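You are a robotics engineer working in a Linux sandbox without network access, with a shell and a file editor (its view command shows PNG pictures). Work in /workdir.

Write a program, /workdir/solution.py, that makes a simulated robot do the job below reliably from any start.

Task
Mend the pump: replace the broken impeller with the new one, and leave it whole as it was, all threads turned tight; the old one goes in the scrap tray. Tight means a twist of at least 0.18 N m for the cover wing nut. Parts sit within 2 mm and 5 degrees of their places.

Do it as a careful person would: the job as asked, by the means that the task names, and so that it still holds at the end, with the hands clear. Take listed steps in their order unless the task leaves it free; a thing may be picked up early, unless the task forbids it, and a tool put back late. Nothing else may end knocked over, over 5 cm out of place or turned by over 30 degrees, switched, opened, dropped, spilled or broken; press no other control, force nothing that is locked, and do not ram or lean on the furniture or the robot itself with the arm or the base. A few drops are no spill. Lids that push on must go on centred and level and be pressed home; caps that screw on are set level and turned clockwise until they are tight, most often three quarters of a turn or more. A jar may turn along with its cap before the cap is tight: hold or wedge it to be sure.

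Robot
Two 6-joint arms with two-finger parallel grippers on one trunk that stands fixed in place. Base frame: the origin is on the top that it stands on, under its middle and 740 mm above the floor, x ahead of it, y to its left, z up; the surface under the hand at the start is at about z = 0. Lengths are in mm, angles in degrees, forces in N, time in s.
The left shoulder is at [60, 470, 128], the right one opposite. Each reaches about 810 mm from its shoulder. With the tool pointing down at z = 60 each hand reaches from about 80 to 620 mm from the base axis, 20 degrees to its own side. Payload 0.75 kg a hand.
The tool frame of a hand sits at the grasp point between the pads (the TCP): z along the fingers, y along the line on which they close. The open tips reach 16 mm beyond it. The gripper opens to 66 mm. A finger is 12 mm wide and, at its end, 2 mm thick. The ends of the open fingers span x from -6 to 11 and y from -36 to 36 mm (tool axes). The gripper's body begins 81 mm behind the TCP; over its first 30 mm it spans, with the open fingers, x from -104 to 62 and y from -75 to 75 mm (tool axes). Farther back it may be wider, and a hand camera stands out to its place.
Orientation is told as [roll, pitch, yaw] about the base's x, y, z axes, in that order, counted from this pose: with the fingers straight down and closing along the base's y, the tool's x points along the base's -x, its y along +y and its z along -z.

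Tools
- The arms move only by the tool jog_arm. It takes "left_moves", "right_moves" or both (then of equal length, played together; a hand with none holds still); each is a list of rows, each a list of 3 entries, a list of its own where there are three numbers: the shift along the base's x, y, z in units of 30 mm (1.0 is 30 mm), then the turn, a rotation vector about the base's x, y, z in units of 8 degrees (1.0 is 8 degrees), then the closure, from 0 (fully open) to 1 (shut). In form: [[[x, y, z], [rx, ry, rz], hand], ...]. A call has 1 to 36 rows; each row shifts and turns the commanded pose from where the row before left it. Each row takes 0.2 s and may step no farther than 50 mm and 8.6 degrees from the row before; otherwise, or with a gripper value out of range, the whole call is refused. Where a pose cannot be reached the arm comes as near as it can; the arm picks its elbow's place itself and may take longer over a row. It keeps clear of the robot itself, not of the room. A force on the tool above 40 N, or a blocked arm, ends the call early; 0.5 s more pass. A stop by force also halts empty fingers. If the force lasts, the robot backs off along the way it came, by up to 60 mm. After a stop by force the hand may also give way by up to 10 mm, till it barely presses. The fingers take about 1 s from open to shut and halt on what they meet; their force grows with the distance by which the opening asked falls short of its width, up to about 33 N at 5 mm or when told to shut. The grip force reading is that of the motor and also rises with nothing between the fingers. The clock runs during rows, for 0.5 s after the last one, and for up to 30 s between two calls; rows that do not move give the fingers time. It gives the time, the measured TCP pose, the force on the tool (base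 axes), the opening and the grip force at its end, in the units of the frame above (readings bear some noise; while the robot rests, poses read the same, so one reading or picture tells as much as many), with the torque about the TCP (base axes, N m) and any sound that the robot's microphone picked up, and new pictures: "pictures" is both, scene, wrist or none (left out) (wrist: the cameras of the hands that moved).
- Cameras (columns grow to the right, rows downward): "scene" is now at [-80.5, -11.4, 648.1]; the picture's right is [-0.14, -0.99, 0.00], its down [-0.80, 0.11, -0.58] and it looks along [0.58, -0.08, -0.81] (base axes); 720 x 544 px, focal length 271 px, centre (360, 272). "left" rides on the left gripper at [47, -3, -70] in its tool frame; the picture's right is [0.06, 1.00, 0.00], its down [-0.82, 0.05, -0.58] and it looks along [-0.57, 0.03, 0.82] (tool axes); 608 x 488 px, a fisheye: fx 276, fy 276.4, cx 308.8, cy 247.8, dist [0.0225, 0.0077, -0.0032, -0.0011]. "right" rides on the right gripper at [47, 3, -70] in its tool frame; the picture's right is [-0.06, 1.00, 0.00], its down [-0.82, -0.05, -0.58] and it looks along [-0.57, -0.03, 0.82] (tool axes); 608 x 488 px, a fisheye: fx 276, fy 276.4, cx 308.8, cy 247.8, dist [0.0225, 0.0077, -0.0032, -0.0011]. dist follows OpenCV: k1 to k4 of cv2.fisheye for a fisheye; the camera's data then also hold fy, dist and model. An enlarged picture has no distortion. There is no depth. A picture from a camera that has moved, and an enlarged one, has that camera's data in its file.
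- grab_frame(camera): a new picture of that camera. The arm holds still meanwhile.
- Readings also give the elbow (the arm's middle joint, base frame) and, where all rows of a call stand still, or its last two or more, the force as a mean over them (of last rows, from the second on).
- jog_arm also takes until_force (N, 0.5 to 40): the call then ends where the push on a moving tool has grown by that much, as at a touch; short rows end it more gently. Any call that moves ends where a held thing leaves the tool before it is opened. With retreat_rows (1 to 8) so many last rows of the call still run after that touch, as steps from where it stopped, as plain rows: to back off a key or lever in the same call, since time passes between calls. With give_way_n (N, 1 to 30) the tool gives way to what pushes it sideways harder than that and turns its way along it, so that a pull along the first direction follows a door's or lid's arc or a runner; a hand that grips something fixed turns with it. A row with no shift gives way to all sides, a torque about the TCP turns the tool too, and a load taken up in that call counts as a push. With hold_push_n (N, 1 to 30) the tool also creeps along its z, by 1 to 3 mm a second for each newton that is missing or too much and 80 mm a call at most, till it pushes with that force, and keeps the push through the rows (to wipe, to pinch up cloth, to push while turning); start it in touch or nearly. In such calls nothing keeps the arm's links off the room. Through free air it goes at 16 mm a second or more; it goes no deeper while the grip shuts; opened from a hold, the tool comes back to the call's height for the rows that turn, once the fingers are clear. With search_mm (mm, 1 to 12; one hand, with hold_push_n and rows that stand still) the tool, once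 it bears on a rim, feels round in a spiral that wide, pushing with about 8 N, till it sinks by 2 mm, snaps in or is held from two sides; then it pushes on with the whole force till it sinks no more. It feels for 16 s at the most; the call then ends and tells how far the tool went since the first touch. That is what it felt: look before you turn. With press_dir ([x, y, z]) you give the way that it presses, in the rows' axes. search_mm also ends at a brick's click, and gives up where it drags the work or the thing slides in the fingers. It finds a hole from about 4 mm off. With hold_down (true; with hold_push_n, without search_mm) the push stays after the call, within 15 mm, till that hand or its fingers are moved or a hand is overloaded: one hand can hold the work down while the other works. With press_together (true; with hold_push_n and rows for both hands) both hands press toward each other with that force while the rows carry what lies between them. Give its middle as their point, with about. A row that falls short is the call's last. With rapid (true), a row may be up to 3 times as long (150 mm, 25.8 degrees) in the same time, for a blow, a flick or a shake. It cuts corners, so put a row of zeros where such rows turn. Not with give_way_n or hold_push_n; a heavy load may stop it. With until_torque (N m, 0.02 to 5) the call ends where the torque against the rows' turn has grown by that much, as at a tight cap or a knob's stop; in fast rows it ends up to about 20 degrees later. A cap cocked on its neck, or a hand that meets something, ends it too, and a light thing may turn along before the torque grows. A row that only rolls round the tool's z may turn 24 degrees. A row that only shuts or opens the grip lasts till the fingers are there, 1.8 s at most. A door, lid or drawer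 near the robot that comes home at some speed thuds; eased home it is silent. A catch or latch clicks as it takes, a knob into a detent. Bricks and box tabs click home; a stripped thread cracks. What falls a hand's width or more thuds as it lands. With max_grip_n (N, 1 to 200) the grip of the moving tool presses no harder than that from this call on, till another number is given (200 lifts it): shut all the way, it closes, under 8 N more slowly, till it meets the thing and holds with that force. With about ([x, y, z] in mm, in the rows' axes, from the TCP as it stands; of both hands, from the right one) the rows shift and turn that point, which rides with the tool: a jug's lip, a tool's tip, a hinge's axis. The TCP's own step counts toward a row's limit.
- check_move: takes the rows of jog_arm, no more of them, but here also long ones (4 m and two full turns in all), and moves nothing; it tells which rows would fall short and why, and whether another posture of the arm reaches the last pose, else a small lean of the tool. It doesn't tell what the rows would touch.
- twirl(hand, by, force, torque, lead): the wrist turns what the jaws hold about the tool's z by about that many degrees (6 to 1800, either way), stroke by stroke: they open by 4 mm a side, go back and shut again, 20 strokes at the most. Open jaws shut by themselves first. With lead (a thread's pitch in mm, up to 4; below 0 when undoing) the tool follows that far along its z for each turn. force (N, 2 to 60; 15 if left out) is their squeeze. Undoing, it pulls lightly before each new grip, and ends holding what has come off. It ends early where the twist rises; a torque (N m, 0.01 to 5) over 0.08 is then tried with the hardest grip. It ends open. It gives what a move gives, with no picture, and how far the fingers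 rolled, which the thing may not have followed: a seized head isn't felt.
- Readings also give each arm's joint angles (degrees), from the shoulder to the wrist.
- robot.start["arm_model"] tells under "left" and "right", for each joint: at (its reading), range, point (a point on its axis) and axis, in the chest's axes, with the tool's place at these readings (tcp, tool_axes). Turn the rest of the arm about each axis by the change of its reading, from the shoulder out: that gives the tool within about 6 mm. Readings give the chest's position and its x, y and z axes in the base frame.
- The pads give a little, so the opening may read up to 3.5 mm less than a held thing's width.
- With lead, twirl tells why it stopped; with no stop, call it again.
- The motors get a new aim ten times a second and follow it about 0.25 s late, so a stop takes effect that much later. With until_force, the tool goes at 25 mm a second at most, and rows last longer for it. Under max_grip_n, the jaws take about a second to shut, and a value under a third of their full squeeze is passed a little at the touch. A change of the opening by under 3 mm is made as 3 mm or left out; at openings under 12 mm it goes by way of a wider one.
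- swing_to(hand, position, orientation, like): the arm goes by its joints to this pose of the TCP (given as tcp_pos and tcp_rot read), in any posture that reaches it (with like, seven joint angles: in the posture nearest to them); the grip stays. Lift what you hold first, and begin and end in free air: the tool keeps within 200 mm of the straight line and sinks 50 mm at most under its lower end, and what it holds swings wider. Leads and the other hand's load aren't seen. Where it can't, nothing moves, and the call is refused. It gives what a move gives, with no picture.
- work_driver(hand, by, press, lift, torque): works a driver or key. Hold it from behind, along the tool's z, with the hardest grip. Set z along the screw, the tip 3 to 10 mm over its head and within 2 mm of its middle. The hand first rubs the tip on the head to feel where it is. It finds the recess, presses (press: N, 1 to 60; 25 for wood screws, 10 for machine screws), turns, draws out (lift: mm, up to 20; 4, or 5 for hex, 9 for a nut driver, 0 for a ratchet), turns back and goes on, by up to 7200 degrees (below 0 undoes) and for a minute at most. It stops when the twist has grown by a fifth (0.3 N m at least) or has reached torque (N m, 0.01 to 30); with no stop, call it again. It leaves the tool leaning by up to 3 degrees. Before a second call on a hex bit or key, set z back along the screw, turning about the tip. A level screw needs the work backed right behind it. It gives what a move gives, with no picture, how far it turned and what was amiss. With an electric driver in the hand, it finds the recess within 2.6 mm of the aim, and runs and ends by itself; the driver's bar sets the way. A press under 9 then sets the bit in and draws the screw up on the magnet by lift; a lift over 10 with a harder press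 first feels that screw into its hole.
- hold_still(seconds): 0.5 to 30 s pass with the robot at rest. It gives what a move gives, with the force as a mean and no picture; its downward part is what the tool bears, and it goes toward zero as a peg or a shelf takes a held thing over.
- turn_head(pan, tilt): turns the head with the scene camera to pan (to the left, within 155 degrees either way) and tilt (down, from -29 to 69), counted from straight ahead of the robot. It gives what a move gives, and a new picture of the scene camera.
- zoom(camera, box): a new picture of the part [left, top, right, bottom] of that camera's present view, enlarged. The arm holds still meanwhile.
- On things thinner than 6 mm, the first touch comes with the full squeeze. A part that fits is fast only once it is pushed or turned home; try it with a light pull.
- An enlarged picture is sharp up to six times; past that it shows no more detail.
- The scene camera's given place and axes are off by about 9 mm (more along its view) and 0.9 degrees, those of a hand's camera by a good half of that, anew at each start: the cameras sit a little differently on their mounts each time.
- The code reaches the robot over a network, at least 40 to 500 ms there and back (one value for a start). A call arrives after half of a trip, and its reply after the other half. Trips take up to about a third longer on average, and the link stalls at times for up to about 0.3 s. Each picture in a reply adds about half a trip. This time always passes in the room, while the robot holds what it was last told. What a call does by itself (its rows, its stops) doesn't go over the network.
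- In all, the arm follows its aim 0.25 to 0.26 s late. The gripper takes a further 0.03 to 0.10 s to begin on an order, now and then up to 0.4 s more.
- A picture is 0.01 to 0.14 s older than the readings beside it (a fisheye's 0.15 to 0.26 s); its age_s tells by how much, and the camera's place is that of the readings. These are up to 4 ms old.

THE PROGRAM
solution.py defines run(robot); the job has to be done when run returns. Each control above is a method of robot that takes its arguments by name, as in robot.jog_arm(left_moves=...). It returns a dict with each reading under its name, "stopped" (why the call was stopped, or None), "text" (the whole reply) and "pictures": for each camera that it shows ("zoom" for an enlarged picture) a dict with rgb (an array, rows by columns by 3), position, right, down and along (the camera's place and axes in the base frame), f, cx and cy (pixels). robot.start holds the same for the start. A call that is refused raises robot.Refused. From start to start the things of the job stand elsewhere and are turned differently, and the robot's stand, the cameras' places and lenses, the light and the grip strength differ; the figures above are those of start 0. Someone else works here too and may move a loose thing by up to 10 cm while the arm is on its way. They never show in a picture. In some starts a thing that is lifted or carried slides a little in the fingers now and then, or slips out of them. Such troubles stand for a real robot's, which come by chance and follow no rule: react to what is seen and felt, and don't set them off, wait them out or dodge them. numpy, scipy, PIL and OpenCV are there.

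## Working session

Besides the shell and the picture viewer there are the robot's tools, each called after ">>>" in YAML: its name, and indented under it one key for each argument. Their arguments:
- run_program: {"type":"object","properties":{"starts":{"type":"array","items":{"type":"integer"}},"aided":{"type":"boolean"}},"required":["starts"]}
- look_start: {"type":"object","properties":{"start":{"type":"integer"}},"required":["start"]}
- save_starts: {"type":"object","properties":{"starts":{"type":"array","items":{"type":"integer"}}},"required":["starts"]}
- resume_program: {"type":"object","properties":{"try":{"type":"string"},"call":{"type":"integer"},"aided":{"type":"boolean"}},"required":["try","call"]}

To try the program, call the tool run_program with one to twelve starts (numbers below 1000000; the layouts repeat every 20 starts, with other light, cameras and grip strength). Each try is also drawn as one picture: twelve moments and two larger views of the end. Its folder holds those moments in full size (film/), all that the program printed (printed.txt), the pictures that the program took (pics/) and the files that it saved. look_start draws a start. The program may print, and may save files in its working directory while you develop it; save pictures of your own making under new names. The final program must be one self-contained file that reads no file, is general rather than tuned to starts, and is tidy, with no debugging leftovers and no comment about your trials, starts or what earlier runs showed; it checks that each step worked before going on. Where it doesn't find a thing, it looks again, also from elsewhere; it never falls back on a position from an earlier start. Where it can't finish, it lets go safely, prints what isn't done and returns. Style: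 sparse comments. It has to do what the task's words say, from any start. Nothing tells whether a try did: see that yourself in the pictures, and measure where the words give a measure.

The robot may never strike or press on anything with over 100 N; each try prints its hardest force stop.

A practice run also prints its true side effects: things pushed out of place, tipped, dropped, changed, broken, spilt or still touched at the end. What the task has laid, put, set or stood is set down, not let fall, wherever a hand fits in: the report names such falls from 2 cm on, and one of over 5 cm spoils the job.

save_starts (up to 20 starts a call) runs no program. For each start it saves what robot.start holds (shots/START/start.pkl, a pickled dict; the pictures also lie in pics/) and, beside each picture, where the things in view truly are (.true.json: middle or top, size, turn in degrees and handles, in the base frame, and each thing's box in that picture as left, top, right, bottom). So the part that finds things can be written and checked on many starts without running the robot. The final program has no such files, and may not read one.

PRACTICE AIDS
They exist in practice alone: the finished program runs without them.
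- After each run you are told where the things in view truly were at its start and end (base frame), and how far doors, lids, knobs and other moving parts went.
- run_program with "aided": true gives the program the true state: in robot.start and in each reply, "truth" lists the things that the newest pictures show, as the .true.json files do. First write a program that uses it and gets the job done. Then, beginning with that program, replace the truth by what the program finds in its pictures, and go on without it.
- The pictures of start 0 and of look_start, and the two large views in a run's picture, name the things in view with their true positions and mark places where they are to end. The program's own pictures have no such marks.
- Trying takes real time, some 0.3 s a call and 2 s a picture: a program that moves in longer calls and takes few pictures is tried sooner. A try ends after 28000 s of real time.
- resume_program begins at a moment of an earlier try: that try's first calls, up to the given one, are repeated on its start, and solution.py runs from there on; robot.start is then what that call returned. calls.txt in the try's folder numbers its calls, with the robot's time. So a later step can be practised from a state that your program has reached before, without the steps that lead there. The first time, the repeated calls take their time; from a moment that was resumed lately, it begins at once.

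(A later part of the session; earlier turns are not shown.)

```bash
cd /workdir && cat src/c_sight.py src/d_parts.py
```

```text
from a_base import *


class Shape:
    """The edges of a thing, and the solids that hide edges."""

    def __init__(self, step):
        self.step = step
        self.points, self.tangents = np.zeros((0, 3)), np.zeros((0, 3))
        self.faces = np.zeros((0, 2, 4))
        self.walls, self.rounds, self.hulls = [], [], []

    def _add(self, points, tangents, faces=((0, 0, 0, 1), (0, 0, 0, -1))):
        self.points, self.tangents = np.vstack([self.points, points]), np.vstack([self.tangents, tangents])
        self.faces = np.vstack([self.faces, np.tile(faces, (len(points), 1, 1))])

    def ring(self, r, z, x=0.0, y=0.0, least=20):
        a = np.linspace(0, 2 * np.pi, max(least, int(2 * np.pi * r / self.step)), endpoint=False)
        self._add(np.c_[x + r * np.cos(a), y + r * np.sin(a), z + 0 * a], np.c_[-np.sin(a), np.cos(a), 0 * a])

    def line(self, *corners, **between):
        for a, b in zip(np.array(corners[:-1], float), np.array(corners[1:], float)):
            n = max(1, round(norm(b - a) / self.step))
            self._add(a + np.outer((np.arange(n) + 0.5) / n, b - a), np.tile(unit(b - a), (n, 1)), **between)

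    def frame(self, x, y, z):
        self.line((-x, -y, z), (x, -y, z), (x, y, z), (-x, y, z), (-x, -y, z))

    def round(self, r, low, high, x=0.0, bore=0.0, outline=True):
        self.rounds.append((x, r, bore, low, high))
        if outline:
            self.walls.append((x, r, low, high))

    def hull(self, corners, outline=False):
        solid = ConvexHull(corners)
        self.hulls.append(np.unique(solid.equations.round(6), axis=0))
        for (i, k), j in np.ndenumerate(solid.neighbors if outline else []):
            if j > i and norm(solid.equations[i] - solid.equations[j]) > 1e-2:
                self.line(*solid.points[np.sort(np.delete(solid.simplices[i], k))], faces=solid.equations[[i, j]])

    def block(self, low, high, outline=False):
        self.hull(list(itertools.product(*zip(low, high))), outline)

    def edgeless(self):
        bare = Shape(self.step)
        bare.rounds, bare.hulls = self.rounds, self.hulls
        return bare

    def edges(self, eye):
        shown = (self.faces @ np.r_[eye, 1]).prod(1) < 0
        points, tangents = [self.points[shown]], [self.tangents[shown]]
        for x, r, low, high in self.walls:
            d = eye[:2] - (x, 0)
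            if norm(d) > 1.1 * r:
                n = max(2, round((high - low) / self.step))
                for side in (1, -1):
                    a = np.arctan2(d[1], d[0]) + side * np.arccos(r / norm(d))
                    z = low + (high - low) * (np.arange(n) + 0.5) / n
                    points.append(np.c_[x + r * np.cos(a) + 0 * z, r * np.sin(a) + 0 * z, z])
                    tangents.append(np.tile([0, 0, 1.0], (n, 1)))
        return np.vstack(points), np.vstack(tangents)

    def hides(self, eye, points, skin=0.25):
        d = points - eye
        d = np.where(np.abs(d) < 1e-9, 1e-9, d)
        hidden = np.zeros(len(points), bool)
        for x, r, bore, low, high in self.rounds:
            o = eye[:2] - (x, 0)
            a, b = (d[:, :2] ** 2).sum(1), d[:, :2] @ o
            root = np.sqrt(np.maximum(b * b - a * (o @ o - (r - skin) ** 2), 0))
            ends = (np.array([[low + skin], [high - skin]]) - eye[2]) / d[:, 2]
            enter = np.maximum(np.maximum((-b - root) / a, ends.min(0)), 0)
            leave = np.minimum(np.minimum((-b + root) / a, ends.max(0)), 1)
            widest = np.maximum(a * enter ** 2 + 2 * b * enter, a * leave ** 2 + 2 * b * leave) + o @ o
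            hidden |= (enter < leave) & (widest > (bore + skin) ** 2 * (bore > 0))
        for planes in self.hulls:
            rate = d @ planes[:, :3].T + 1e-12
            t = -(planes[:, :3] @ eye + planes[:, 3] + skin) / rate
            hidden |= np.where(rate < 0, t, 0).max(1).clip(0) < np.where(rate > 0, t, 1).min(1).clip(None, 1)
        return hidden


class View:
    """A picture, the pose of its camera, and the (shape, pose) pairs that stand in front of things."""

    BINS = 12

    def __init__(self, picture, T, blinds=()):
        self.T, self.rgb, self.blinds = T, picture['rgb'], list(blinds)
        self.f = np.array([picture['f'], picture.get('fy', picture['f'])])
        self.centre = np.array([picture['cx'], picture['cy']]) - 0.5
        self.dist = np.r_[np.array(picture['dist'])[::-1], 1] if picture.get('model') == 'fisheye' else None
        self.size = np.array(self.rgb.shape[1::-1])
        self.image = cv2.GaussianBlur(np.sqrt(self.rgb.astype(np.float32) + 8) * 16, (0, 0), 0.8)
        self._maps = {}

    def project(self, points):
        p = (np.asarray(points, float) - self.T[:3, 3]) @ self.T[:3, :3]
        if self.dist is None:
            return p[..., :2] / np.maximum(p[..., 2:], 1e-3) * self.f + self.centre
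        r = np.hypot(p[..., 0], p[..., 1]) + 1e-9
        t = np.minimum(np.arctan2(r, p[..., 2]), 1.5)
        return p[..., :2] * (t * np.polyval(self.dist, t * t) / r)[..., None] * self.f + self.centre

    def ray(self, pixels):
        m = (np.asarray(pixels, float) - self.centre) / self.f
        r = np.linalg.norm(m, axis=-1, keepdims=True) + 1e-9
        t = np.arctan(r)
        for _ in range(8 * (self.dist is not None)):
            t = r / np.polyval(self.dist, np.minimum(t * t, 2.2))
        return np.concatenate([m * np.sin(t) / r, np.cos(t)], -1) @ self.T[:3, :3].T

    def on_plane(self, pixels, z):
        d = self.ray(pixels)
        return self.T[:3, 3] + d * (z - self.T[2, 3]) / np.minimum(d[..., 2:], -1e-3)

    def scale(self, p):
        return self.f[0] / norm(p - self.T[:3, 3])

    def inside(self, pixels, rim=4):
        ok = ((pixels > rim) & (pixels < self.size - 1 - rim)).all(-1)
        return ok if self.dist is None else ok & (np.linalg.norm(pixels - self.centre, axis=-1) < 300 - rim)

    def clear(self, points, others=(), skin=0.25):
        """Which of these points nothing hides."""
        seen = self.inside(self.project(points))
        for items, margin in ((others, skin), (self.blinds, -0.4)):
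            for shape, T in items:
                back = inv(T)
                seen &= ~shape.hides(apply(back, self.T[:3, 3]), apply(back, points), margin)
        return seen

    def outline(self, items, others=()):
        """Visible edge points of the items, with their pixels and the edges' normals in the picture."""
        points, tangents = [], []
        for shape, T in items:
            p, t = shape.edges(apply(inv(T), self.T[:3, 3]))
            points.append(apply(T, p))
            tangents.append(t @ T[:3, :3].T)
        points, tangents = np.vstack(points), np.vstack(tangents)
        seen = self.clear(points, list(items) + list(others))
        points, pixels = points[seen], self.project(points[seen])
        along = self.project(points + 0.1 * tangents[seen]) - pixels
        along /= np.linalg.norm(along, axis=1, keepdims=True) + 1e-9
        return points, pixels, np.c_[-along[:, 1], along[:, 0]]

    def sample(self, image, pixels):
        pixels = pixels.astype(np.float32)
        return cv2.remap(image, pixels[..., 0], pixels[..., 1], cv2.INTER_LINEAR, borderMode=cv2.BORDER_REPLICATE)

    def match(self, pixels, normals, reach):
        """For each pixel, the offset along its normal to the likeliest edge, and a weight."""
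        o = np.arange(-np.ceil(reach) - 1, np.ceil(reach) + 1.01, 0.5)
        across = pixels[:, None] + o[None, :, None] * normals[:, None]
        along = np.c_[normals[:, 1], -normals[:, 0]][:, None]
        profile = sum(self.sample(self.image, across + k * along) for k in (-1, 0, 1)) / 3
        o, slope = o[2:-2], np.linalg.norm(profile[:, 3:-1] - profile[:, 1:-3], axis=2)
        peaks = np.zeros_like(slope)
        peaks[:, 1:-1] = slope[:, 1:-1] * ((slope[:, 1:-1] >= slope[:, :-2]) & (slope[:, 1:-1] > slope[:, 2:]))
        merit = np.sqrt(np.minimum(peaks, 40)) * np.exp(-0.5 * (o / (0.6 * reach)) ** 2) * (peaks > 3.5)
        rows, best = np.arange(len(slope)), np.clip(merit.argmax(1), 1, len(o) - 2)
        a, b, c = (slope[rows, best + k] for k in (-1, 0, 1))
        offset = o[best] + 0.25 * np.clip((a - c) / np.minimum(a - 2 * b + c, -1e-6), -2, 2)
        return offset, (merit.max(1) > 0) * np.minimum(b / 15, 1)

    def edge_maps(self, spread):
        """How much each pixel's surroundings look like an edge, for each direction of the edge's normal."""
        if spread not in self._maps:
            dx, dy = cv2.Sobel(self.image, -1, 1, 0) / 8, cv2.Sobel(self.image, -1, 0, 1) / 8
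            maps = []
            for a in np.arange(self.BINS) * np.pi / self.BINS:
                across = np.linalg.norm(dx * np.cos(a) + dy * np.sin(a), axis=2)
                along = np.linalg.norm(dy * np.cos(a) - dx * np.sin(a), axis=2)
                edge = np.clip((across - 2 * along - 1) / 6, 0, 1).astype(np.float32)
                maps.append(cv2.GaussianBlur(cv2.dilate(edge, np.ones((spread, spread))), (0, 0), 0.3 + spread / 3))
            self._maps[spread] = np.array(maps) - 0.5 * np.roll(maps, self.BINS // 2, 0)
        return self._maps[spread]

    def score(self, pixels, normals, spread=3):
        """The edge likeness of outlines, given as pixels of shape (tries, points, 2)."""
        bins = np.round(np.arctan2(normals[:, 1], normals[:, 0]) / np.pi * self.BINS).astype(int) % self.BINS
        at = np.clip(pixels + 0.5, 0, self.size - 1).astype(int)
        return self.edge_maps(spread)[bins, at[..., 1], at[..., 0]].mean(-1)


class Fit:
    def __init__(self, T, share=0.0, information=None):
        self.T, self.quality, self.information = T, share, information


def quality(found):
    return found.quality


def carried(items, T):
    return [(shape, T @ local) for shape, local in items]


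def fit(views, items, T, sigma, reaches=NARROW, others=(), least=50):
    """Moves a rigid group of items onto the edges in the views; sigma and the result are in the group's own axes."""
    prior, stiffness = T, np.diag(1 / np.asarray(sigma, float) ** 2)
    for reach in reaches:
        marks = []
        for view in views:
            points, pixels, normals = view.outline(carried(items, T), others)
            if len(points) > 5:
                span = max(2.0, reach * view.scale(points.mean(0)))
                offset, weight = view.match(pixels, normals, span)
                marks.append((view, apply(inv(T), points), pixels + offset[:, None] * normals, normals, weight, span))
        if not marks:
            return Fit(T)
        for _ in range(3):
            H, b, hits = np.zeros((6, 6)), stiffness @ gap(inv(prior) @ T, np.eye(4)), []
            for view, local, target, normals, weight, span in marks:
                r, *moved = (((view.project(apply(T, local + d)) - target) * normals).sum(1)
                             for d in np.vstack([np.zeros(3), 0.01 * np.eye(3)]))
                slope = (np.array(moved) - r).T / 0.01
                J = np.hstack([slope, np.radians(np.cross(local, slope))])
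                w = 16 * weight / (span ** 2 + 16 * r ** 2)
                H += J.T @ (J * w[:, None])
                b += J.T @ (w * r)
                hits.append((np.abs(r) < 0.45 * span) & (weight > 0))
            T = T @ nudge(-np.linalg.solve(H + stiffness, b))
    hits = np.concatenate(hits)
    return Fit(T, hits.sum() / max(len(hits), least), H)


def best_few(scores, places, count, apart):
    picked = []
    scores = np.array(scores, float)
    while len(picked) < count and scores.max() > 0:
        picked.append(int(scores.argmax()))
        scores[np.linalg.norm(places - places[picked[-1]], axis=1) < apart] = 0
    return picked


def slide(view, items, poses, reach, least, count=8):
    """The best of the poses, each shifted in the picture by up to reach pixels."""
    shifts, tries = np.array(list(itertools.product(np.linspace(-reach, reach, 13), repeat=2))), []
    for T in poses:
        _, pixels, normals = view.outline(carried(items, T))
        if len(pixels) > 10:
            scores = view.score(pixels + shifts[:, None], normals, 5) * min(len(pixels) / least, 1)
            turn = turn_onto(*view.ray(pixels.mean(0) + np.array([(0, 0), shifts[scores.argmax()]])))
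            tries.append((scores.max(), pose(view.T[:3, 3] - turn @ view.T[:3, 3], turn) @ T))
    return [T for _, T in sorted(tries, key=lambda one: -one[0])[:count]]


def sweep(view, items, poses, radius, count=3, others=()):
    """The best of the poses, each shifted along the table by up to radius."""
    distance = norm(poses[0][:3, 3] - view.T[:3, 3])
    grain, cells = max(0.6, 1.4 * distance / view.f[0]), int(radius / (0.1 * distance)) + 1
    half = radius / cells
    shifts = np.array(list(itertools.product(np.arange(-half, half + grain / 2, grain), repeat=2)))
    tries = []
    for T, x, y in itertools.product(poses, *[np.arange(half - radius, radius, 2 * half)] * 2):
        T = pose((x, y, 0)) @ T
        points, pixels, normals = view.outline(carried(items, T), others)
        if len(points) > 30:
            some = np.linspace(0, len(points) - 1, min(len(points), 120)).astype(int)
            slope = np.array([view.project(points[some] + d) - pixels[some] for d in np.eye(3)[:2]])
            scores = view.score(pixels[some] + np.tensordot(shifts, slope, 1), normals[some])
            tries += [(scores[k], pose((*shifts[k], 0)) @ T) for k in best_few(scores, shifts, 2, 4 * grain)]
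    if not tries:
        return []
    places = np.array([apply(T, [[12, 0, 0], [0, 0, 12]]).ravel() for _, T in tries])
    return [tries[k][1] for k in best_few([score for score, _ in tries], places, count, 6 * grain)]


def best_fit(view, items, starts, sigma, least=50):
    return max((fit([view], items, T, sigma, least=least) for T in starts), key=quality)


def scan(view, items, T, sigma, radius, turns):
    """Fits the items near T; unless that fits well, also tries them shifted and turned, then higher and lower."""
    found = fit([view], items, T, sigma)
    if found.quality < SURE:
        starts = [found.T] + sweep(view, items, [T @ spun(angle) for angle in turns], radius)
        found = max(found, best_fit(view, items, starts, sigma), key=quality)
    if found.quality < 0.65:
        found = max(found, best_fit(view, items, [found.T @ up(dz) for dz in (-1.5, 1.5)], sigma), key=quality)
    return found


from c_sight import *


def finger_edges(width):
    s = Shape(2.0)
    for side in (1, -1):
        for chain in ([(9.24, 0.37, 14.45), (20.41, 25.4, -42)], [(10.1, 0, 9.45), (19.62, 5.78, -42)],
                      [(10.11, 0, 15.45), (-1.53, 0, 15.45), (-24.94, 6.51, -50)]):
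            s.line(*[(x, side * (width / 2 + y), z) for x, y, z in chain])
    return s


def finger_solids(width):
    tip, waist, root = (-1.5, 10.1, 0, 1.2, 15.5), (-22, 20.4, 5.7, 25.4, -42), (-28, 31, 6.5, 33, -50)
    s = Shape(1)
    for side in (1, -1):
        for cuts in ((tip, waist), (waist, root, root[:4] + (-85,))):
            s.hull([(x, side * (width / 2 + y), cut[4]) for cut in cuts for x in cut[:2] for y in cut[2:4]])
    return s


def gripper_points(width):
    """Points on the outside of the open fingers, the camera and the gripper's body."""
    y = width / 2
    cuts = ((-2, 10, y + 2, 15), (-12, 16, y + 14, -14), (-28, 31, y + 33, -45), (-28, 62, 30, -62),
            (-104, 62, 75, -81), (-104, 62, 75, -140))
    return np.array([(x, y, z) for back, front, half, z in cuts
                     for x in np.linspace(back, front, 12) for y in np.linspace(-half, half, 11)])


def body_shape():
    s = Shape(2.5)
    s.frame(79.8, 59.7, 6.3)
    for r, z in ((42.95, 56), (42.95, 105), (39.15, 105), (38.1, 104), (33.85, 100), (33.85, 58.2)):
        s.ring(r, z)
    s.round(42.95, 56, 100, bore=33.85)
    s.round(42.95, 100, 105, bore=38.4, outline=False)
    s.round(42.95, 56, 58.2, outline=False)
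    for k in (1, -1):
        s.block((k * 41, -9.9, 90), (k * 69.9, 9.9, 103.8), True)
    s.block((-35, -52, 0), (35, 45, 45))
    s.block((10, 33, 62), (36, 78, 92))
    return s


def pin_shape(low, high):
    s = Shape(0.5)
    s.ring(2.03, high)
    s.ring(2.98, high - 1.05)
    s.round(2.98, low, high - 1.05)
    return s


def tray_shape(*rims):
    s = Shape(4)
    for k in range(4):
        for half in rims:
            s.line(*apply(spun(90 * k), [(half, -52, 35), (half, 52, 35)]))
        s.hull(apply(spun(90 * k), list(itertools.product((62, 65), (-62, 62), (0, 35)))))
    return s


def nut_shape():
    s = Shape(1)
    for r, z in ((7.82, 0), (7.82, 9.05), (3.33, 9.05)):
        s.ring(r, z)
    s.round(7.82, 0, 9.05)
    wing = ((4.8, 8.6), (11.4, 18.9), (14.6, 19.5), (17.4, 17.8), (17.9, 12.2), (11.7, 4.2), (7, 3.3))
    for k in (1, -1):
        s.hull([(k * x, y, z) for x, z in wing for y in (2, -2)], True)
    return s


def cover_shape():
    s = Shape(2)
    for r, z in ((43, 5), (16.1, 40), (11.8, 40)):
        s.ring(r, z)
    s.round(43, 0, 5, outline=False)
    s.round(16, 5, 40, bore=11.8, outline=False)
    for k in (1, -1):
        s.line((k * 42.5, 9.8, 5), (k * 70, 9.8, 5), (k * 70, -9.8, 5), (k * 42.5, -9.8, 5))
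        s.ring(3.93, 5, k * 60)
    s.block((-70, -9.8, 0), (70, 9.8, 5))
    return s


def screen_shape():
    s = Shape(1.5)
    s.ring(37.3, 2.5)
    s.ring(5.05, 24)
    s.round(37.3, 0, 2.5, outline=False)
    s.round(7.1, 2.5, 21.5)
    for count, r in ((10, 12.8), (16, 20.6), (22, 28.4)):
        for a in np.linspace(0, 2 * np.pi, count, endpoint=False):
            s.ring(2.5, 2.5, r * np.cos(a), r * np.sin(a), least=6)
    return s


def cap_shape():
    s = Shape(1)
    for r, z in ((7, 14), (8.95, 12.5), (8.95, 0)):
        s.ring(r, z)
    s.round(8.95, 0, 12.5)
    return s


def impeller_shape(vanes):
    s = Shape(1.5)
    for r, z in ((28, 2.5), (9, 24), (3.3, 24)):
        s.ring(r, z)
    s.round(28, 0, 2.5, outline=False)
    s.round(9, 2.5, 24)
    vane = [(x, y, z) for x, top in ((9, 13.7), (27.9, 11.6)) for y in (1.25, -1.25) for z in (2, top)]
    for k in range(vanes):
        s.hull(apply(spun(60 * k), vane), True)
    return s


class Thing:
    """period: the turn after which it looks the same; redness: the range of log(red / green) on its patch."""

    redness, patch, floor = (-9, 9), (0, 0), 0

    def __init__(self):
        self.T, self.lost, self.missing, self.vouched, self.decoys = pose((250, 0, 0)), True, False, True, []

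    def items(self):
        return [(self.shape, pose())]

    def found_at(self, T):
        self.T = T

    def turns(self):
        return np.arange(0, self.period, min(20, 400 / self.radius))

    def has_its_colour(self, view, T):
        a = np.linspace(0, 2 * np.pi, 24)
        points = apply(T, np.c_[self.patch[0] * np.cos(a), self.patch[0] * np.sin(a), self.patch[1] + 0 * a])
        colour = np.log(view.sample(view.rgb, view.project(points)[None])[0] + 4.0)
        redness = (colour[:, 0] - colour[:, 1])[view.clear(points)]
        return len(redness) < 10 or self.redness[0] < np.median(redness) < self.redness[1]


class Tray(Thing):
    name, shape, radius, height, period = 'scrap tray', tray_shape(65), 85, 35, 90
    redness, patch, close_up = (0.5, 9), (35, 4), tray_shape(65, 62)


class Part(Thing):
    """tip, twist, ahead: how it is gripped; entry: how far over its seat it meets its guide;
    bite: how far it goes on from there unhindered; loose: it has too much play to tell where the pump is."""

    twist, ahead, bite, loose = 0, 3.0, 4.5, False

    def __init__(self, x=0.0, mounted=True):
        super().__init__()
        self.seat = pose((x, 0, self.level))
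        self.local, self.approaches, self.fell = self.seat if mounted else None, 0, False
        self.grasp = self.leaning_grasp(0)

    def leaning_grasp(self, angle):
        tips = pose((0, 0, self.tip + 6 * np.sin(np.radians(abs(angle)))), rot([0, angle, 0]))
        return inv(spun(self.twist) @ tips @ pose((self.ahead, 0, 15.5), DOWN))


class Nut(Part):
    name, shape, radius, height, period = 'wing nut', nut_shape(), 18, 20, 180
    level, entry, tip, opening, width, ahead, bite = 110, 8.2, 2.2, 43, 14.3, 0.1, 1.2
    thread, undone = 6.1, 0.0

    def off_the_cover(self, T):
        return up(max(self.level + 1.3 - T[2, 3], 0)) @ T


class Cover(Part):
    name, shape, radius, height, period = 'cover', cover_shape(), 70, 40, 180
    level, entry, tip, opening, width, twist = 105, 13.2, 14, 50, 31, 90


class Screen(Part):
    name, shape, radius, height, period = 'lint screen', screen_shape(), 38, 24, 180
    level, entry, tip, opening, width, loose = 100, 5, 9, 32, 12.5, True


class Cap(Part):
    name, shape, radius, height, period = 'red cap', cap_shape(), 9, 14, 1
    level, entry, tip, opening, width = 84, 8.1, 4.5, 30, 16.5
    redness, patch = (0.3, 9), (7.5, 13.5)


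class NewImpeller(Part):
    name, shape, radius, height, period = 'new impeller', impeller_shape(6), 28, 24, 60
    level, entry, tip, opening, width = 60, 32.1, 16, 30, 16.5
    redness, patch, floor = (-9, 0.17), (6, 24), 3


class OldImpeller(NewImpeller):
    name, shape, period = 'broken impeller', impeller_shape(0), 1
    redness = (0.05, 0.6)


class Pump(Thing):
    name, shape, radius, height, period = 'pump', body_shape(), 85, 145, 360
    stud, shaft = pin_shape(104, 118.2), pin_shape(60, 92.1)

    def __init__(self, parts):
        super().__init__()
        self.parts, self.known = parts, False

    def found_at(self, T):
        """It looks nearly alike from both ends, so it keeps the heading that is nearer to the one it had."""
        flipped = self.known and abs(wrap(heading(T) - heading(self.T))) > 90
        self.T = T @ spun(180 * flipped)

    def items(self, doubtful=None):
        mounted = [part for part in self.parts if part.local is not None]
        lid = max([part.level for part in mounted if part.radius > 35], default=0)
        return ([(self.shape, pose()), (self.shaft, pose())] + [(self.stud, pose((x, 0, 0))) for x in (60, -60)]
                + [(part.shape.edgeless() if part.loose or part is doubtful else part.shape, part.local)
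                   for part in mounted if part.level >= lid])
```

```bash
cd /workdir && cat src/e_hand.py src/f_find.py
```

```text
from b_arm import *
from d_parts import *


def camera_pose(picture):
    return pose(picture['position'], nearest_rotation(np.stack([picture[k] for k in ('right', 'down', 'along')], 1)))


def whitener(found, floor, about):
    """Weights for a fitted pose's error, with a least uncertainty that holds about the given point."""
    lever = np.eye(6)
    lever[:3, 3:] = np.radians(np.cross(about, np.eye(3)).T)
    spread = 4 * np.linalg.inv(found.information + 1e-4 * np.eye(6)) + lever @ np.diag(floor) ** 2 @ lever.T
    return np.linalg.cholesky(np.linalg.inv(spread)).T


class Hand(Arm):
    """An arm with its camera, calibrated on the fingers and on the pump."""

    def __init__(self, link, side):
        super().__init__(link, side)
        self.mount = self.given_mount = inv(self.chain.forward(self.q)) @ camera_pose(link.robot.start['pictures'][side])
        self.sightings, self.finger_sighting, self.calibrated = [], None, False
        self.part, self.grasp, self.way_back = None, None, []
        self.home = np.r_[250, 360 * np.sign(self.shoulder[1]), 220, 0, 0, 0]
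        self.home[5] = self.bearing(self.home)

    def view(self, picture, q=None):
        return View(picture, self.tool(q) @ self.mount, [(finger_solids(self.width), self.tool(q))])

    def read(self, reply):
        super().read(reply)
        self.last_place = None

    def snapshot(self, call='grab_frame', **arguments):
        """A picture of the hand's camera, whose place tells how far the arm has crept since the picture before."""
        time.sleep(PICTURE_AGE)
        picture, = self.link.call(call, camera=self.side, **arguments)['pictures'].values()
        if self.last_place is not None:
            before = self.tool()
            self.q = self.chain.inverse(camera_pose(picture) @ inv(self.last_place) @ self.chain.forward(self.q), self.q)
            note('crept', gap(self.tool(), before))
        self.last_place = camera_pose(picture)
        return picture

    def look(self):
        return self.view(self.snapshot())

    def peer(self, p, radius):
        """An enlarged view round a point."""
        box = zoom_box(self.view(self.link.robot.start['pictures'][self.side]), p, radius)
        return self.view(self.snapshot('zoom', box=box))

    def past_load(self, view):
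        """The view, less what the held part hides."""
        if self.part:
            view.blinds.append((self.part.shape, self.tool() @ self.grasp))
        return view

    def find_fingers(self, pictures):
        views = [View(picture, self.mount) for picture in pictures]
        items = [(finger_edges(self.width), pose())]
        starts = [pose()]
        if self.finger_sighting is None:
            points, _, normals = views[0].outline(items)
            shifts = np.array(list(itertools.product(np.arange(-22, 23, 2.0), repeat=3)))
            scores = sum(view.score(view.project(points + shifts[:, None]), normals, 5) for view in views)
            starts = [pose(shifts[k]) for k in best_few(scores, shifts, 4, 5)]
        found = max((fit(views, items, T, [9, 9, 9, 0.7, 0.7, 0.7]) for T in starts), key=quality)
        note(self.side, 'fingers', found.quality)
        if found.quality > GOOD:
            self.finger_sighting = (inv(self.mount) @ found.T, whitener(found, [0.15, 0.1, 0.3, 0.1, 0.15, 0.4], [4, 0, 10]))
            self.mount = inv(found.T) @ self.mount
        return found

    def adjust(self, pump):
        """Fits the joints' zero points, the arm's foot and the camera's mount to all sightings."""
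        def unpack(x):
            return x[:6], x[6:9], self.given_mount @ nudge(x[9:])

        def errors(x):
            offsets, base, mount = unpack(x)
            out = [x / ([3] * 6 + [15, 15, 2] + [7] * 3 + [0.6] * 3)]
            if self.finger_sighting:
                out.append(self.finger_sighting[1] @ gap(inv(mount @ self.finger_sighting[0]), np.eye(4)))
            for q, seen, weight in self.sightings:
                out.append(weight @ gap(inv(pose(base) @ self.chain.forward(q + offsets) @ mount @ seen) @ pump, np.eye(4)))
            return np.concatenate(out)

        solved = least_squares(errors, np.zeros(15), loss='soft_l1', f_scale=2)
        self.offsets, self.base, self.mount = unpack(solved.x)
        return norm(solved.fun[15:]) / np.sqrt(max(len(solved.fun) - 15, 1))

    def circle(self, middle):
        """Pictures of a point from several sides, each with the joint angles at which it was taken."""
        bearing, shots = self.bearing(middle), []
        for yaw, out, aside, height in ((0, 0, 0, 105), (-65, 0, 14, 95), (-130, -6, -8, 95), (-40, -16, 0, 130),
                                        (20, 12, 0, 85), (65, 0, -14, 95), (130, -6, 8, 95), (90, -8, 14, 100)):
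            axis = rz(bearing) @ rot([aside, out, 0]) @ [0, 0, 1]
            for back in np.arange(0, 0.5, 0.04):
                d = unit(axis - back * rz(bearing)[:, 0])
                spec = tool_spec(pose(middle + height * d, turn_onto([0, 0, 1], d) @ rz(bearing + yaw) @ DOWN), bearing + yaw)
                if self.reaches(spec, 12):
                    break
            self.go(spec)
            shots.append((self.snapshot(), self.q))
        return shots

    def sight(self, shot, items, pump, radius):
        view, sigma = self.view(*shot), [30, 30, 30, 6, 6, 6]
        fits = [fit([view], items, pump, sigma, WIDE)]
        if fits[0].quality < CLEAR:
            starts = sweep(view, items, [pump @ spun(angle) for angle in (0, -4, 4)], radius, 4)
            fits += [fit([view], items, T, sigma, WIDE) for T in starts]
            for _ in range(2):
                fits = [fit([view], items, found.T, sigma, WIDE) for found in sorted(fits, key=quality)[-3:]]
        found = max(fits, key=quality)
        note(self.side, 'cal', round(found.quality, 2), gap(found.T @ up(100), pump @ up(100)))
        return found.quality, (shot[1], inv(view.T) @ found.T, whitener(found, [0.25] * 3 + [0.1] * 3, [0, 0, 100]))

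    def calibrate(self, items, pump, shots):
        self.sightings, best = [], 0.0
        self.find_fingers([picture for picture, _ in shots])
        self.adjust(pump)
        for shot in shots:
            merit, sighting = self.sight(shot, items, pump, 50)
            if merit > best:
                best, self.sightings = merit, [sighting]
            if best > 0.78:
                break
        for _ in range(2 * (best > GOOD)):
            self.adjust(pump)
            seen = [self.sight(shot, items, pump, 12) for shot in shots]
            self.sightings = [sighting for merit, sighting in seen if merit > max(GOOD, 0.8 * best)]
        misfit = self.adjust(pump)
        note(self.side, 'misfit', misfit, self.offsets, self.base, gap(inv(self.given_mount) @ self.mount, np.eye(4)))
        self.calibrated = len(self.sightings) >= 5 and misfit < 2.5 and self.finger_sighting is not None

    def distance(self, T):
        return norm(T[:2, 3] - (self.shoulder + self.base)[:2])

    def spec_for(self, T, grasp, period, yaw=None):
        """The tool's spec for a part at T, which may be turned by whole periods to bring the tool near this yaw."""
        yaw = self.bearing(T[:3, 3]) if yaw is None else yaw
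        off = tool_spec(T @ inv(grasp), yaw)[5] - yaw
        return tool_spec(T @ spun(wrap(off, period) - off) @ inv(grasp), yaw)

    def spec_on(self, part, T, yaw=None):
        return self.spec_for(T, part.grasp, part.period if yaw is None else 1, yaw)

    def holds_squarely(self):
        return lean(DOWN @ self.grasp[:3, :3]) < 6

    def rise(self, height):
        """Goes straight up; returns by how much it fell short."""
        goal = above(self.spec(), height)
        self.glide(goal)
        return goal[2] - self.spec()[2]

    def travel(self, goal, skyline=160.0):
        """Goes up, across and down, with all that hangs below the tool over the skyline."""
        here = self.spec()
        hang = max(16.0, self.grasp[2, 3] + 2 if self.part else 0)
        way = [np.r_[spec[:2], max(spec[2], skyline + hang), spec[3:]] for spec in (here, here, goal, goal)]
        if norm(goal[:2] - here[:2]) < 15 and abs(goal[5] - here[5]) < 10:
            way = []
        self.go(*map(self.within_reach, way + [goal]))

    def venture(self, q):
        """Goes by the joints, and remembers the way back."""
        self.way_back.append(self.q)
        self.shift(q)

    def park(self):
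        while self.way_back:
            self.shift(self.way_back[-1])
            self.way_back.pop()
        if norm(self.spec()[:3] - self.home[:3]) > 30:
            self.travel(self.home)

    def flat_joints(self, p, contact):
        """Joint angles that bring a point of the tool to p, with the fingers pointing outward and nearly level."""
        def joints(x):
            return np.r_[x[:3], 0, x[3], -self.offsets[5] - self.offsets[3]]

        def errors(x):
            T = self.tool(joints(x))
            return np.r_[apply(T, contact) - p, 200 * (T[2, 2] + np.sin(np.radians(13)))]

        return joints(least_squares(errors, [self.sign * self.bearing(p), -20, 120, -40]).x)


class Head:
    def __init__(self, link):
        self.link, self.picture, self.aside = link, link.robot.start['pictures']['scene'], 0
        self.pan, self.tilt = link.robot.start['head pan, tilt']

    def look(self, aside=0):
        if aside == self.aside:
            reply = self.link.call('grab_frame', camera='scene')
        else:
            reply = self.link.call('turn_head', pan=self.pan + aside, tilt=min(self.tilt + abs(aside) / 4, 69))
        self.picture, self.aside = reply['pictures']['scene'], aside
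        return View(self.picture, camera_pose(self.picture))

    def peer(self, p, radius):
        view = View(self.picture, camera_pose(self.picture))
        return View(self.link.call('zoom', camera='scene', box=zoom_box(view, p, radius))['pictures']['zoom'], view.T)


def zoom_box(view, p, radius):
    half = np.clip(radius * view.scale(p), view.size[0] / 12, view.size[1] / 2 - 1)
    half = np.array([half * (view.size[0] / view.size[1] if view.dist is None else 1), half])
    middle = np.clip(view.project(p), half, view.size - half - 1)
    return [int(v) for v in (*(middle - half), *(middle + half))]


class Link:
    def __init__(self, robot):
        self.robot, self.heard = robot, ''
        self.hands = [Hand(self, side) for side in ('left', 'right')]
        self.head = Head(self)

    def call(self, name, **arguments):
        reply = getattr(self.robot, name)(**arguments)
        self.heard += reply['text'].partition('heard:')[2].partition('\n')[0]
        for hand in self.hands:
            if hand.side + '_tcp_pos' in reply:
                hand.read(reply)
        return reply


from e_hand import *


def fit_held(view, part, tool, grasp):
    """Fits a held part; unless that fits well, also tries it turned, and then swung and slid out in the fingers."""
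    items, span = carried(part.items(), grasp), min(part.period / 2, 30)
    least = 0.9 * len(view.outline(carried(items, tool))[0])
    found = fit([view], items, tool, [3, 2, 2, 0.7, 2, 6], least=least)
    turns = np.linspace(-span, span, 2 * round(span * max(part.radius, 25) / 230) + 1)
    for swings, slips, margin in (([0], [0], 0), ((0, -7, 7, -15, 15, -25, 25), (0, 5, 10, 15), 0.08)):
        if found.quality < SURE:
            guesses = [tool @ nudge([0, 0, 12, 0, swing, 0]) @ up(slip - 12) @ grasp @ spun(turn) @ inv(grasp)
                       for swing, slip, turn in itertools.product(swings, slips, turns) if slip < part.height - part.tip]
            starts = slide(view, items, guesses, 5 * view.scale((tool @ grasp)[:3, 3]), least)
            better = best_fit(view, items, [found.T] + starts, [3, 2, 3, 0.7, 3, 8], least=least)
            found = better if better.quality > found.quality + margin else found
    return found


class Bench:
    """What is known of the things on the table, and the ways to find them."""

    def __init__(self, robot):
        self.link = Link(robot)
        self.hands, self.head = self.link.hands, self.link.head
        self.nuts, self.cover, self.screen, self.cap = [Nut(60), Nut(-60)], Cover(), Screen(), Cap()
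        self.old, self.new = OldImpeller(), NewImpeller(mounted=False)
        self.parts = self.nuts + [self.cover, self.screen, self.cap, self.old, self.new]
        self.pump, self.tray, self.bad_spots = Pump(self.parts), Tray(), []

    def other(self, hand):
        return self.hands[hand is self.hands[0]]

    def lying(self, but=None):
        busy = [but] + [hand.part for hand in self.hands]
        return [part for part in self.parts if part.local is None and not part.lost and part not in busy]

    def in_the_way(self, thing):
        return [] if thing is self.pump or self.pump.lost else carried(self.pump.items(), self.pump.T)

    def examine(self, camera, thing, centre, radius):
        """Looks for a thing in an enlarged picture round a point on the table."""
        view = camera.peer(centre + [0, 0, thing.height / 2], radius + 1.3 * thing.radius)
        items, others = thing.items(), self.in_the_way(thing)
        starts = sweep(view, items, [upright(centre, angle) for angle in thing.turns()], radius, 4, others)
        least = max(50, 0.7 * len(view.outline(carried(items, upright(centre)))[0]))
        found = max((fit([view], items, T, [10, 10, 8, 1, 1, 8], reaches, others, least)
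                     for T in starts for reaches in (NARROW, WIDE)), key=quality, default=Fit(pose()))
        keep('examine', view, thing=type(thing).__name__, T=found.T, quality=found.quality)
        note('examine', thing.name, centre, round(found.quality, 2), found.T[:3, 3], round(heading(found.T)), thing.has_its_colour(view, found.T))
        middle = np.array([0, 0, 0.6 * thing.height])
        T = upright(view.on_plane(view.project(apply(found.T, middle)), middle[2] + thing.floor) - middle, heading(found.T))
        taken = [(S, 15) for S in [part.T for part in self.lying(thing)] + thing.decoys]
        taken += [(S, 62) for _, S in others[:1]] + [(pose(), 70)]
        plausible = thing.has_its_colour(view, found.T) and all(norm(S[:2, 3] - T[:2, 3]) > apart for S, apart in taken)
        return Fit(T, found.quality * plausible)

    def outlooks(self):
        """The cameras to search with, each with its view: the head's, then the hands' from over the table."""
        for hand in self.hands:
            hand.park()
        for aside in (0, 25, -25):
            yield self.head, self.head.look(aside)
        for hand in self.hands:
            for x, y, yaw in ((340, 100, 90), (300, 150, -90), (170, 220, 0)):
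                p = np.array([x, y * np.sign(hand.shoulder[1]), 250])
                hand.travel(np.r_[p, 0, 0, hand.bearing(p) + yaw])
                yield hand, hand.look()
            hand.park()

    def hunt(self, thing):
        """Searches the table: the likeliest places first, then outward from where the thing last was."""
        grid = np.array(list(itertools.product(range(-40, 500, 100), range(-400, 401, 100), [2])), float)
        grid = grid[np.argsort(np.linalg.norm(grid - thing.T[:3, 3], axis=1))]
        for camera, view in self.outlooks():
            places, best = [], Fit(thing.T)
            if thing.radius > 20 and camera is self.head:
                poses = [upright((250, y, 0), angle) for y in (-220, 220) for angle in range(0, min(thing.period, 180), 12)]
                likely = sweep(view, thing.items(), poses, 220, 12, self.in_the_way(thing))
                places = [(T[:3, 3] + [0, 0, 2], 20) for T in likely if thing.has_its_colour(view, T)]
            near = np.linalg.norm(grid - view.T[:3, 3], axis=1) < 1.6 * view.T[2, 3]
            for centre, radius in places + [(centre, 55) for centre in grid[near & view.clear(grid)]]:
                best = max(best, self.examine(camera, thing, centre, radius), key=quality)
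                if best.quality > CLEAR:
                    break
            if best.quality > GOOD:
                thing.found_at(best.T)
                thing.lost, thing.vouched = False, best.quality > CLEAR
                return
        thing.decoys, thing.missing = [], True
        raise Failed('the %s cannot be found' % thing.name)

    def miss(self, thing):
        """A thing is not where it was thought to be; a doubtful find is not taken for it again."""
        thing.lost, thing.decoys = True, thing.decoys + [thing.T] * (not thing.vouched)
        return Failed('the %s is not where it was' % thing.name)

    def need(self, thing):
        if thing.lost:
            self.hunt(thing)
        return thing.T

    def seat(self, part):
        return self.need(self.pump) @ (part.seat if part.local is None else part.local)

    def able_hands(self, part, T):
        """The hands that can work at the part's seat, the one nearest to T first."""
        able = [hand for hand in self.hands
                if hand.reaches(above(hand.spec_for(self.seat(part), part.grasp, 1), part.entry + 12), 4)]
        able = able or [min(self.hands, key=lambda hand: hand.distance(self.seat(part)))]
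        return sorted(able, key=lambda hand: hand.distance(T))

    def hand_for(self, part, T):
        return self.able_hands(part, T)[0]

    def sight_pump(self, hand, doubtful=None):
        """The pump's pose as this hand's camera sees it now, not judged by the doubtful part on it."""
        view = hand.past_load(hand.look())
        if self.other(hand).way_back:
            view.blinds.append((finger_solids(0), self.other(hand).tool()))
        found = scan(view, self.pump.items(doubtful), self.pump.T, [4, 4, 1, 0.3, 0.3, 3], 14, (0, -4, 4, -8, 8))
        keep('pump', view, T=found.T, quality=found.quality)
        note('pump', round(found.quality, 2), gap(found.T @ up(105), self.pump.T @ up(105)))
        if found.quality < FAIR:
            raise self.miss(self.pump)
        T = levelled(found.T, 105)
        self.pump.T = on_table(T)
        return T

    def sight_tray(self, hand):
        view, items = hand.past_load(hand.look()), [(self.tray.close_up, pose())]
        starts = [self.tray.T] + sweep(view, items, [self.tray.T @ spun(angle) for angle in (0, -4, 4)], 24, 10)
        found = best_fit(view, items, starts, [8, 8, 1, 0.3, 0.3, 5])
        keep('tray', view, T=found.T, quality=found.quality)
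        note('tray', round(found.quality, 2), gap(found.T, self.tray.T))
        if found.quality < 0.62 or not self.tray.has_its_colour(view, found.T):
            raise self.miss(self.tray)
        self.tray.T = on_table(found.T)

    def sight_part(self, hand, part, T, radius, sigma=(4, 4, 1.5, 0.4, 0.4, 8), least=GOOD):
        view = hand.peer(apply(T, [0, 0, part.height / 2]), 1.15 * part.radius + radius)
        found = scan(view, part.items(), T, sigma, radius, wrap(part.turns(), part.period))
        keep('part', view, thing=type(part).__name__, T=found.T, quality=found.quality)
        note('part', part.name, round(found.quality, 2), gap(found.T, T))
        return found.T if found.quality > least else None

    def sight_held(self, hand):
        """Measures how the part lies in the fingers."""
        part = hand.part
        if hand.width < part.width - 5:
            raise Failed('the %s has slipped out' % part.name)
        middle = apply(hand.tool() @ hand.grasp, [0, 0, part.height / 2])
        view = hand.peer(middle, 1.1 * part.radius + 10)
        tool = hand.tool()
        found = fit_held(view, part, tool, hand.grasp)
        keep('held', view, thing=type(part).__name__, T=found.T @ hand.grasp, quality=found.quality, tool=tool, grasp=hand.grasp)
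        note('held', part.name, round(found.quality, 2), gap(inv(tool) @ found.T @ hand.grasp, hand.grasp), 'width', hand.width)
        if found.quality > GOOD:
            hand.grasp = inv(tool) @ found.T @ hand.grasp
        return found.quality > GOOD

    def survey(self, part):
        """Points on the table, and how far each is from anything but bare wood."""
        view = self.head.look()
        x, y = np.meshgrid(np.arange(-60, 480, 4.0), np.arange(-440, 440, 4.0), indexing='ij')
        points = np.stack([x, y, 0 * x], -1)
        pixels = view.project(points)
        hue = np.diff(np.log(view.sample(cv2.GaussianBlur(view.rgb.astype(np.float32), (0, 0), 1), pixels) + 6), axis=-1)
        seen = view.inside(pixels)
        bare = seen & (np.linalg.norm(hue - np.median(hue[seen & (x < 250) & (abs(y) < 330)], 0), axis=-1) < 0.2)
        room = 4 * cv2.distanceTransform(np.pad(bare, 1).astype(np.uint8), cv2.DIST_L2, 5)[1:-1, 1:-1]
        keep('spot', view, bare=bare)
        points, room = points.reshape(-1, 3), room.ravel()
        taken = [(thing.T[:3, 3], thing.radius + 8) for thing in self.lying(part) + [self.pump]]
        for p, radius in taken + [(p, 0) for p in self.bad_spots]:
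            room = np.minimum(room, np.linalg.norm(points - p, axis=1) - radius)
        return points, room

    def best_spot(self, points, room, part, hands):
        size, middle = max(part.radius, 18), self.pump.T[:3, 3]
        reach = np.array([np.linalg.norm((points - hand.shoulder - hand.base)[:, :2], axis=1) for hand in hands])
        cost = np.abs(reach - 310).max(0) + 0.6 * np.linalg.norm(points - middle, axis=1)
        cost += 8 * np.maximum(size + 28 - room, 0) + 3 * np.abs(points[:, 0] - np.clip(points[:, 0], 50, middle[0]))
        usable = ((room > size + 10) & (reach.min(0) > 215) & (reach.max(0) < 555)
                  & (np.linalg.norm(points, axis=1) > 125) & (points[:, 0] < middle[0] + 70))
        for p in points[usable][np.argsort(cost[usable])]:
            specs = [hand.spec_for(pose(p), part.grasp, 1) for hand in hands]
            if all(self.clearance(hand, part, spec) > 0 and hand.reaches(spec, 10) for hand, spec in zip(hands, specs)):
                return p
        return None

    def free_spot(self, part, hands):
        """A bare place at which these hands can set the part down; room is left for the cover and for a handover."""
        points, room = self.survey(part)
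        later = [(self.new, self.hands)] if len(hands) == 1 else []
        if self.cover.local is not None and part is not self.cover:
            later.append((self.cover, [self.hand_for(self.cover, self.pump.T)]))
        rooms = [room]
        for thing, users in later[::-1]:
            p = self.best_spot(points, rooms[-1], thing, users)
            if p is not None:
                rooms.append(np.minimum(rooms[-1], np.linalg.norm(points - p, axis=1) - thing.radius - 14))
        spots = (self.best_spot(points, room, part, hands) for room in rooms[::-1])
        return next((p for p in spots if p is not None), None)

    def clearance(self, hand, part, spec):
        """How far the gripper stays from the pump, the head's post and the other parts, all taken as upright posts."""
        posts = [((nut.seat[0, 3], 0, 120 if nut.local is None else 138), 22) for nut in self.nuts]
        posts += [((0, 0, 108), 50), ((0, 0, 126 if self.cover.local is None else 148), 24), ((20, 50, 95), 30)]
        posts = [(apply(self.pump.T, top), radius) for top, radius in posts] + [(hand.base + [0, 0, 700], 40)]
        posts += [(apply(other.T, [0, 0, other.height]), 18) for other in self.lying(part)]
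        points = apply(tool_pose(spec), gripper_points(part.opening))
        return min(np.maximum(points[:, 2] - top[2], np.linalg.norm(points[:, :2] - top[:2], axis=1) - radius).min()
                   for top, radius in posts)

    def stance(self, hand, part, near):
        """The tool's spec for gripping a part on the table: upright and near this yaw, as far as there is room."""
        middle, ways = hand.bearing(part.T[:3, 3]), []
        for yaw, tilt in itertools.product(np.r_[near, middle + np.arange(-150, 151, 15)], (0, -13, 13, -25, 25)):
            for period in {part.period, 1}:
                spec = hand.spec_for(part.T, part.leaning_grasp(tilt), period, yaw)
                askew = abs(wrap(spec[5] - part.twist - heading(part.T), part.period)) > 3
                if isinstance(part, Nut) and abs(wrap(spec[5] - heading(part.T), 180)) > 40:
                    continue
                cost = abs(spec[5] - near) / 100 + abs(tilt) / 3 + 3 * askew
                ways.append((cost + max(-self.clearance(hand, part, spec), 0), spec))
        for _, spec in sorted(ways, key=lambda way: way[0]):
            if abs(spec[5] - middle) < 163 and hand.reaches(spec):
                return spec
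        raise self.miss(part)
```

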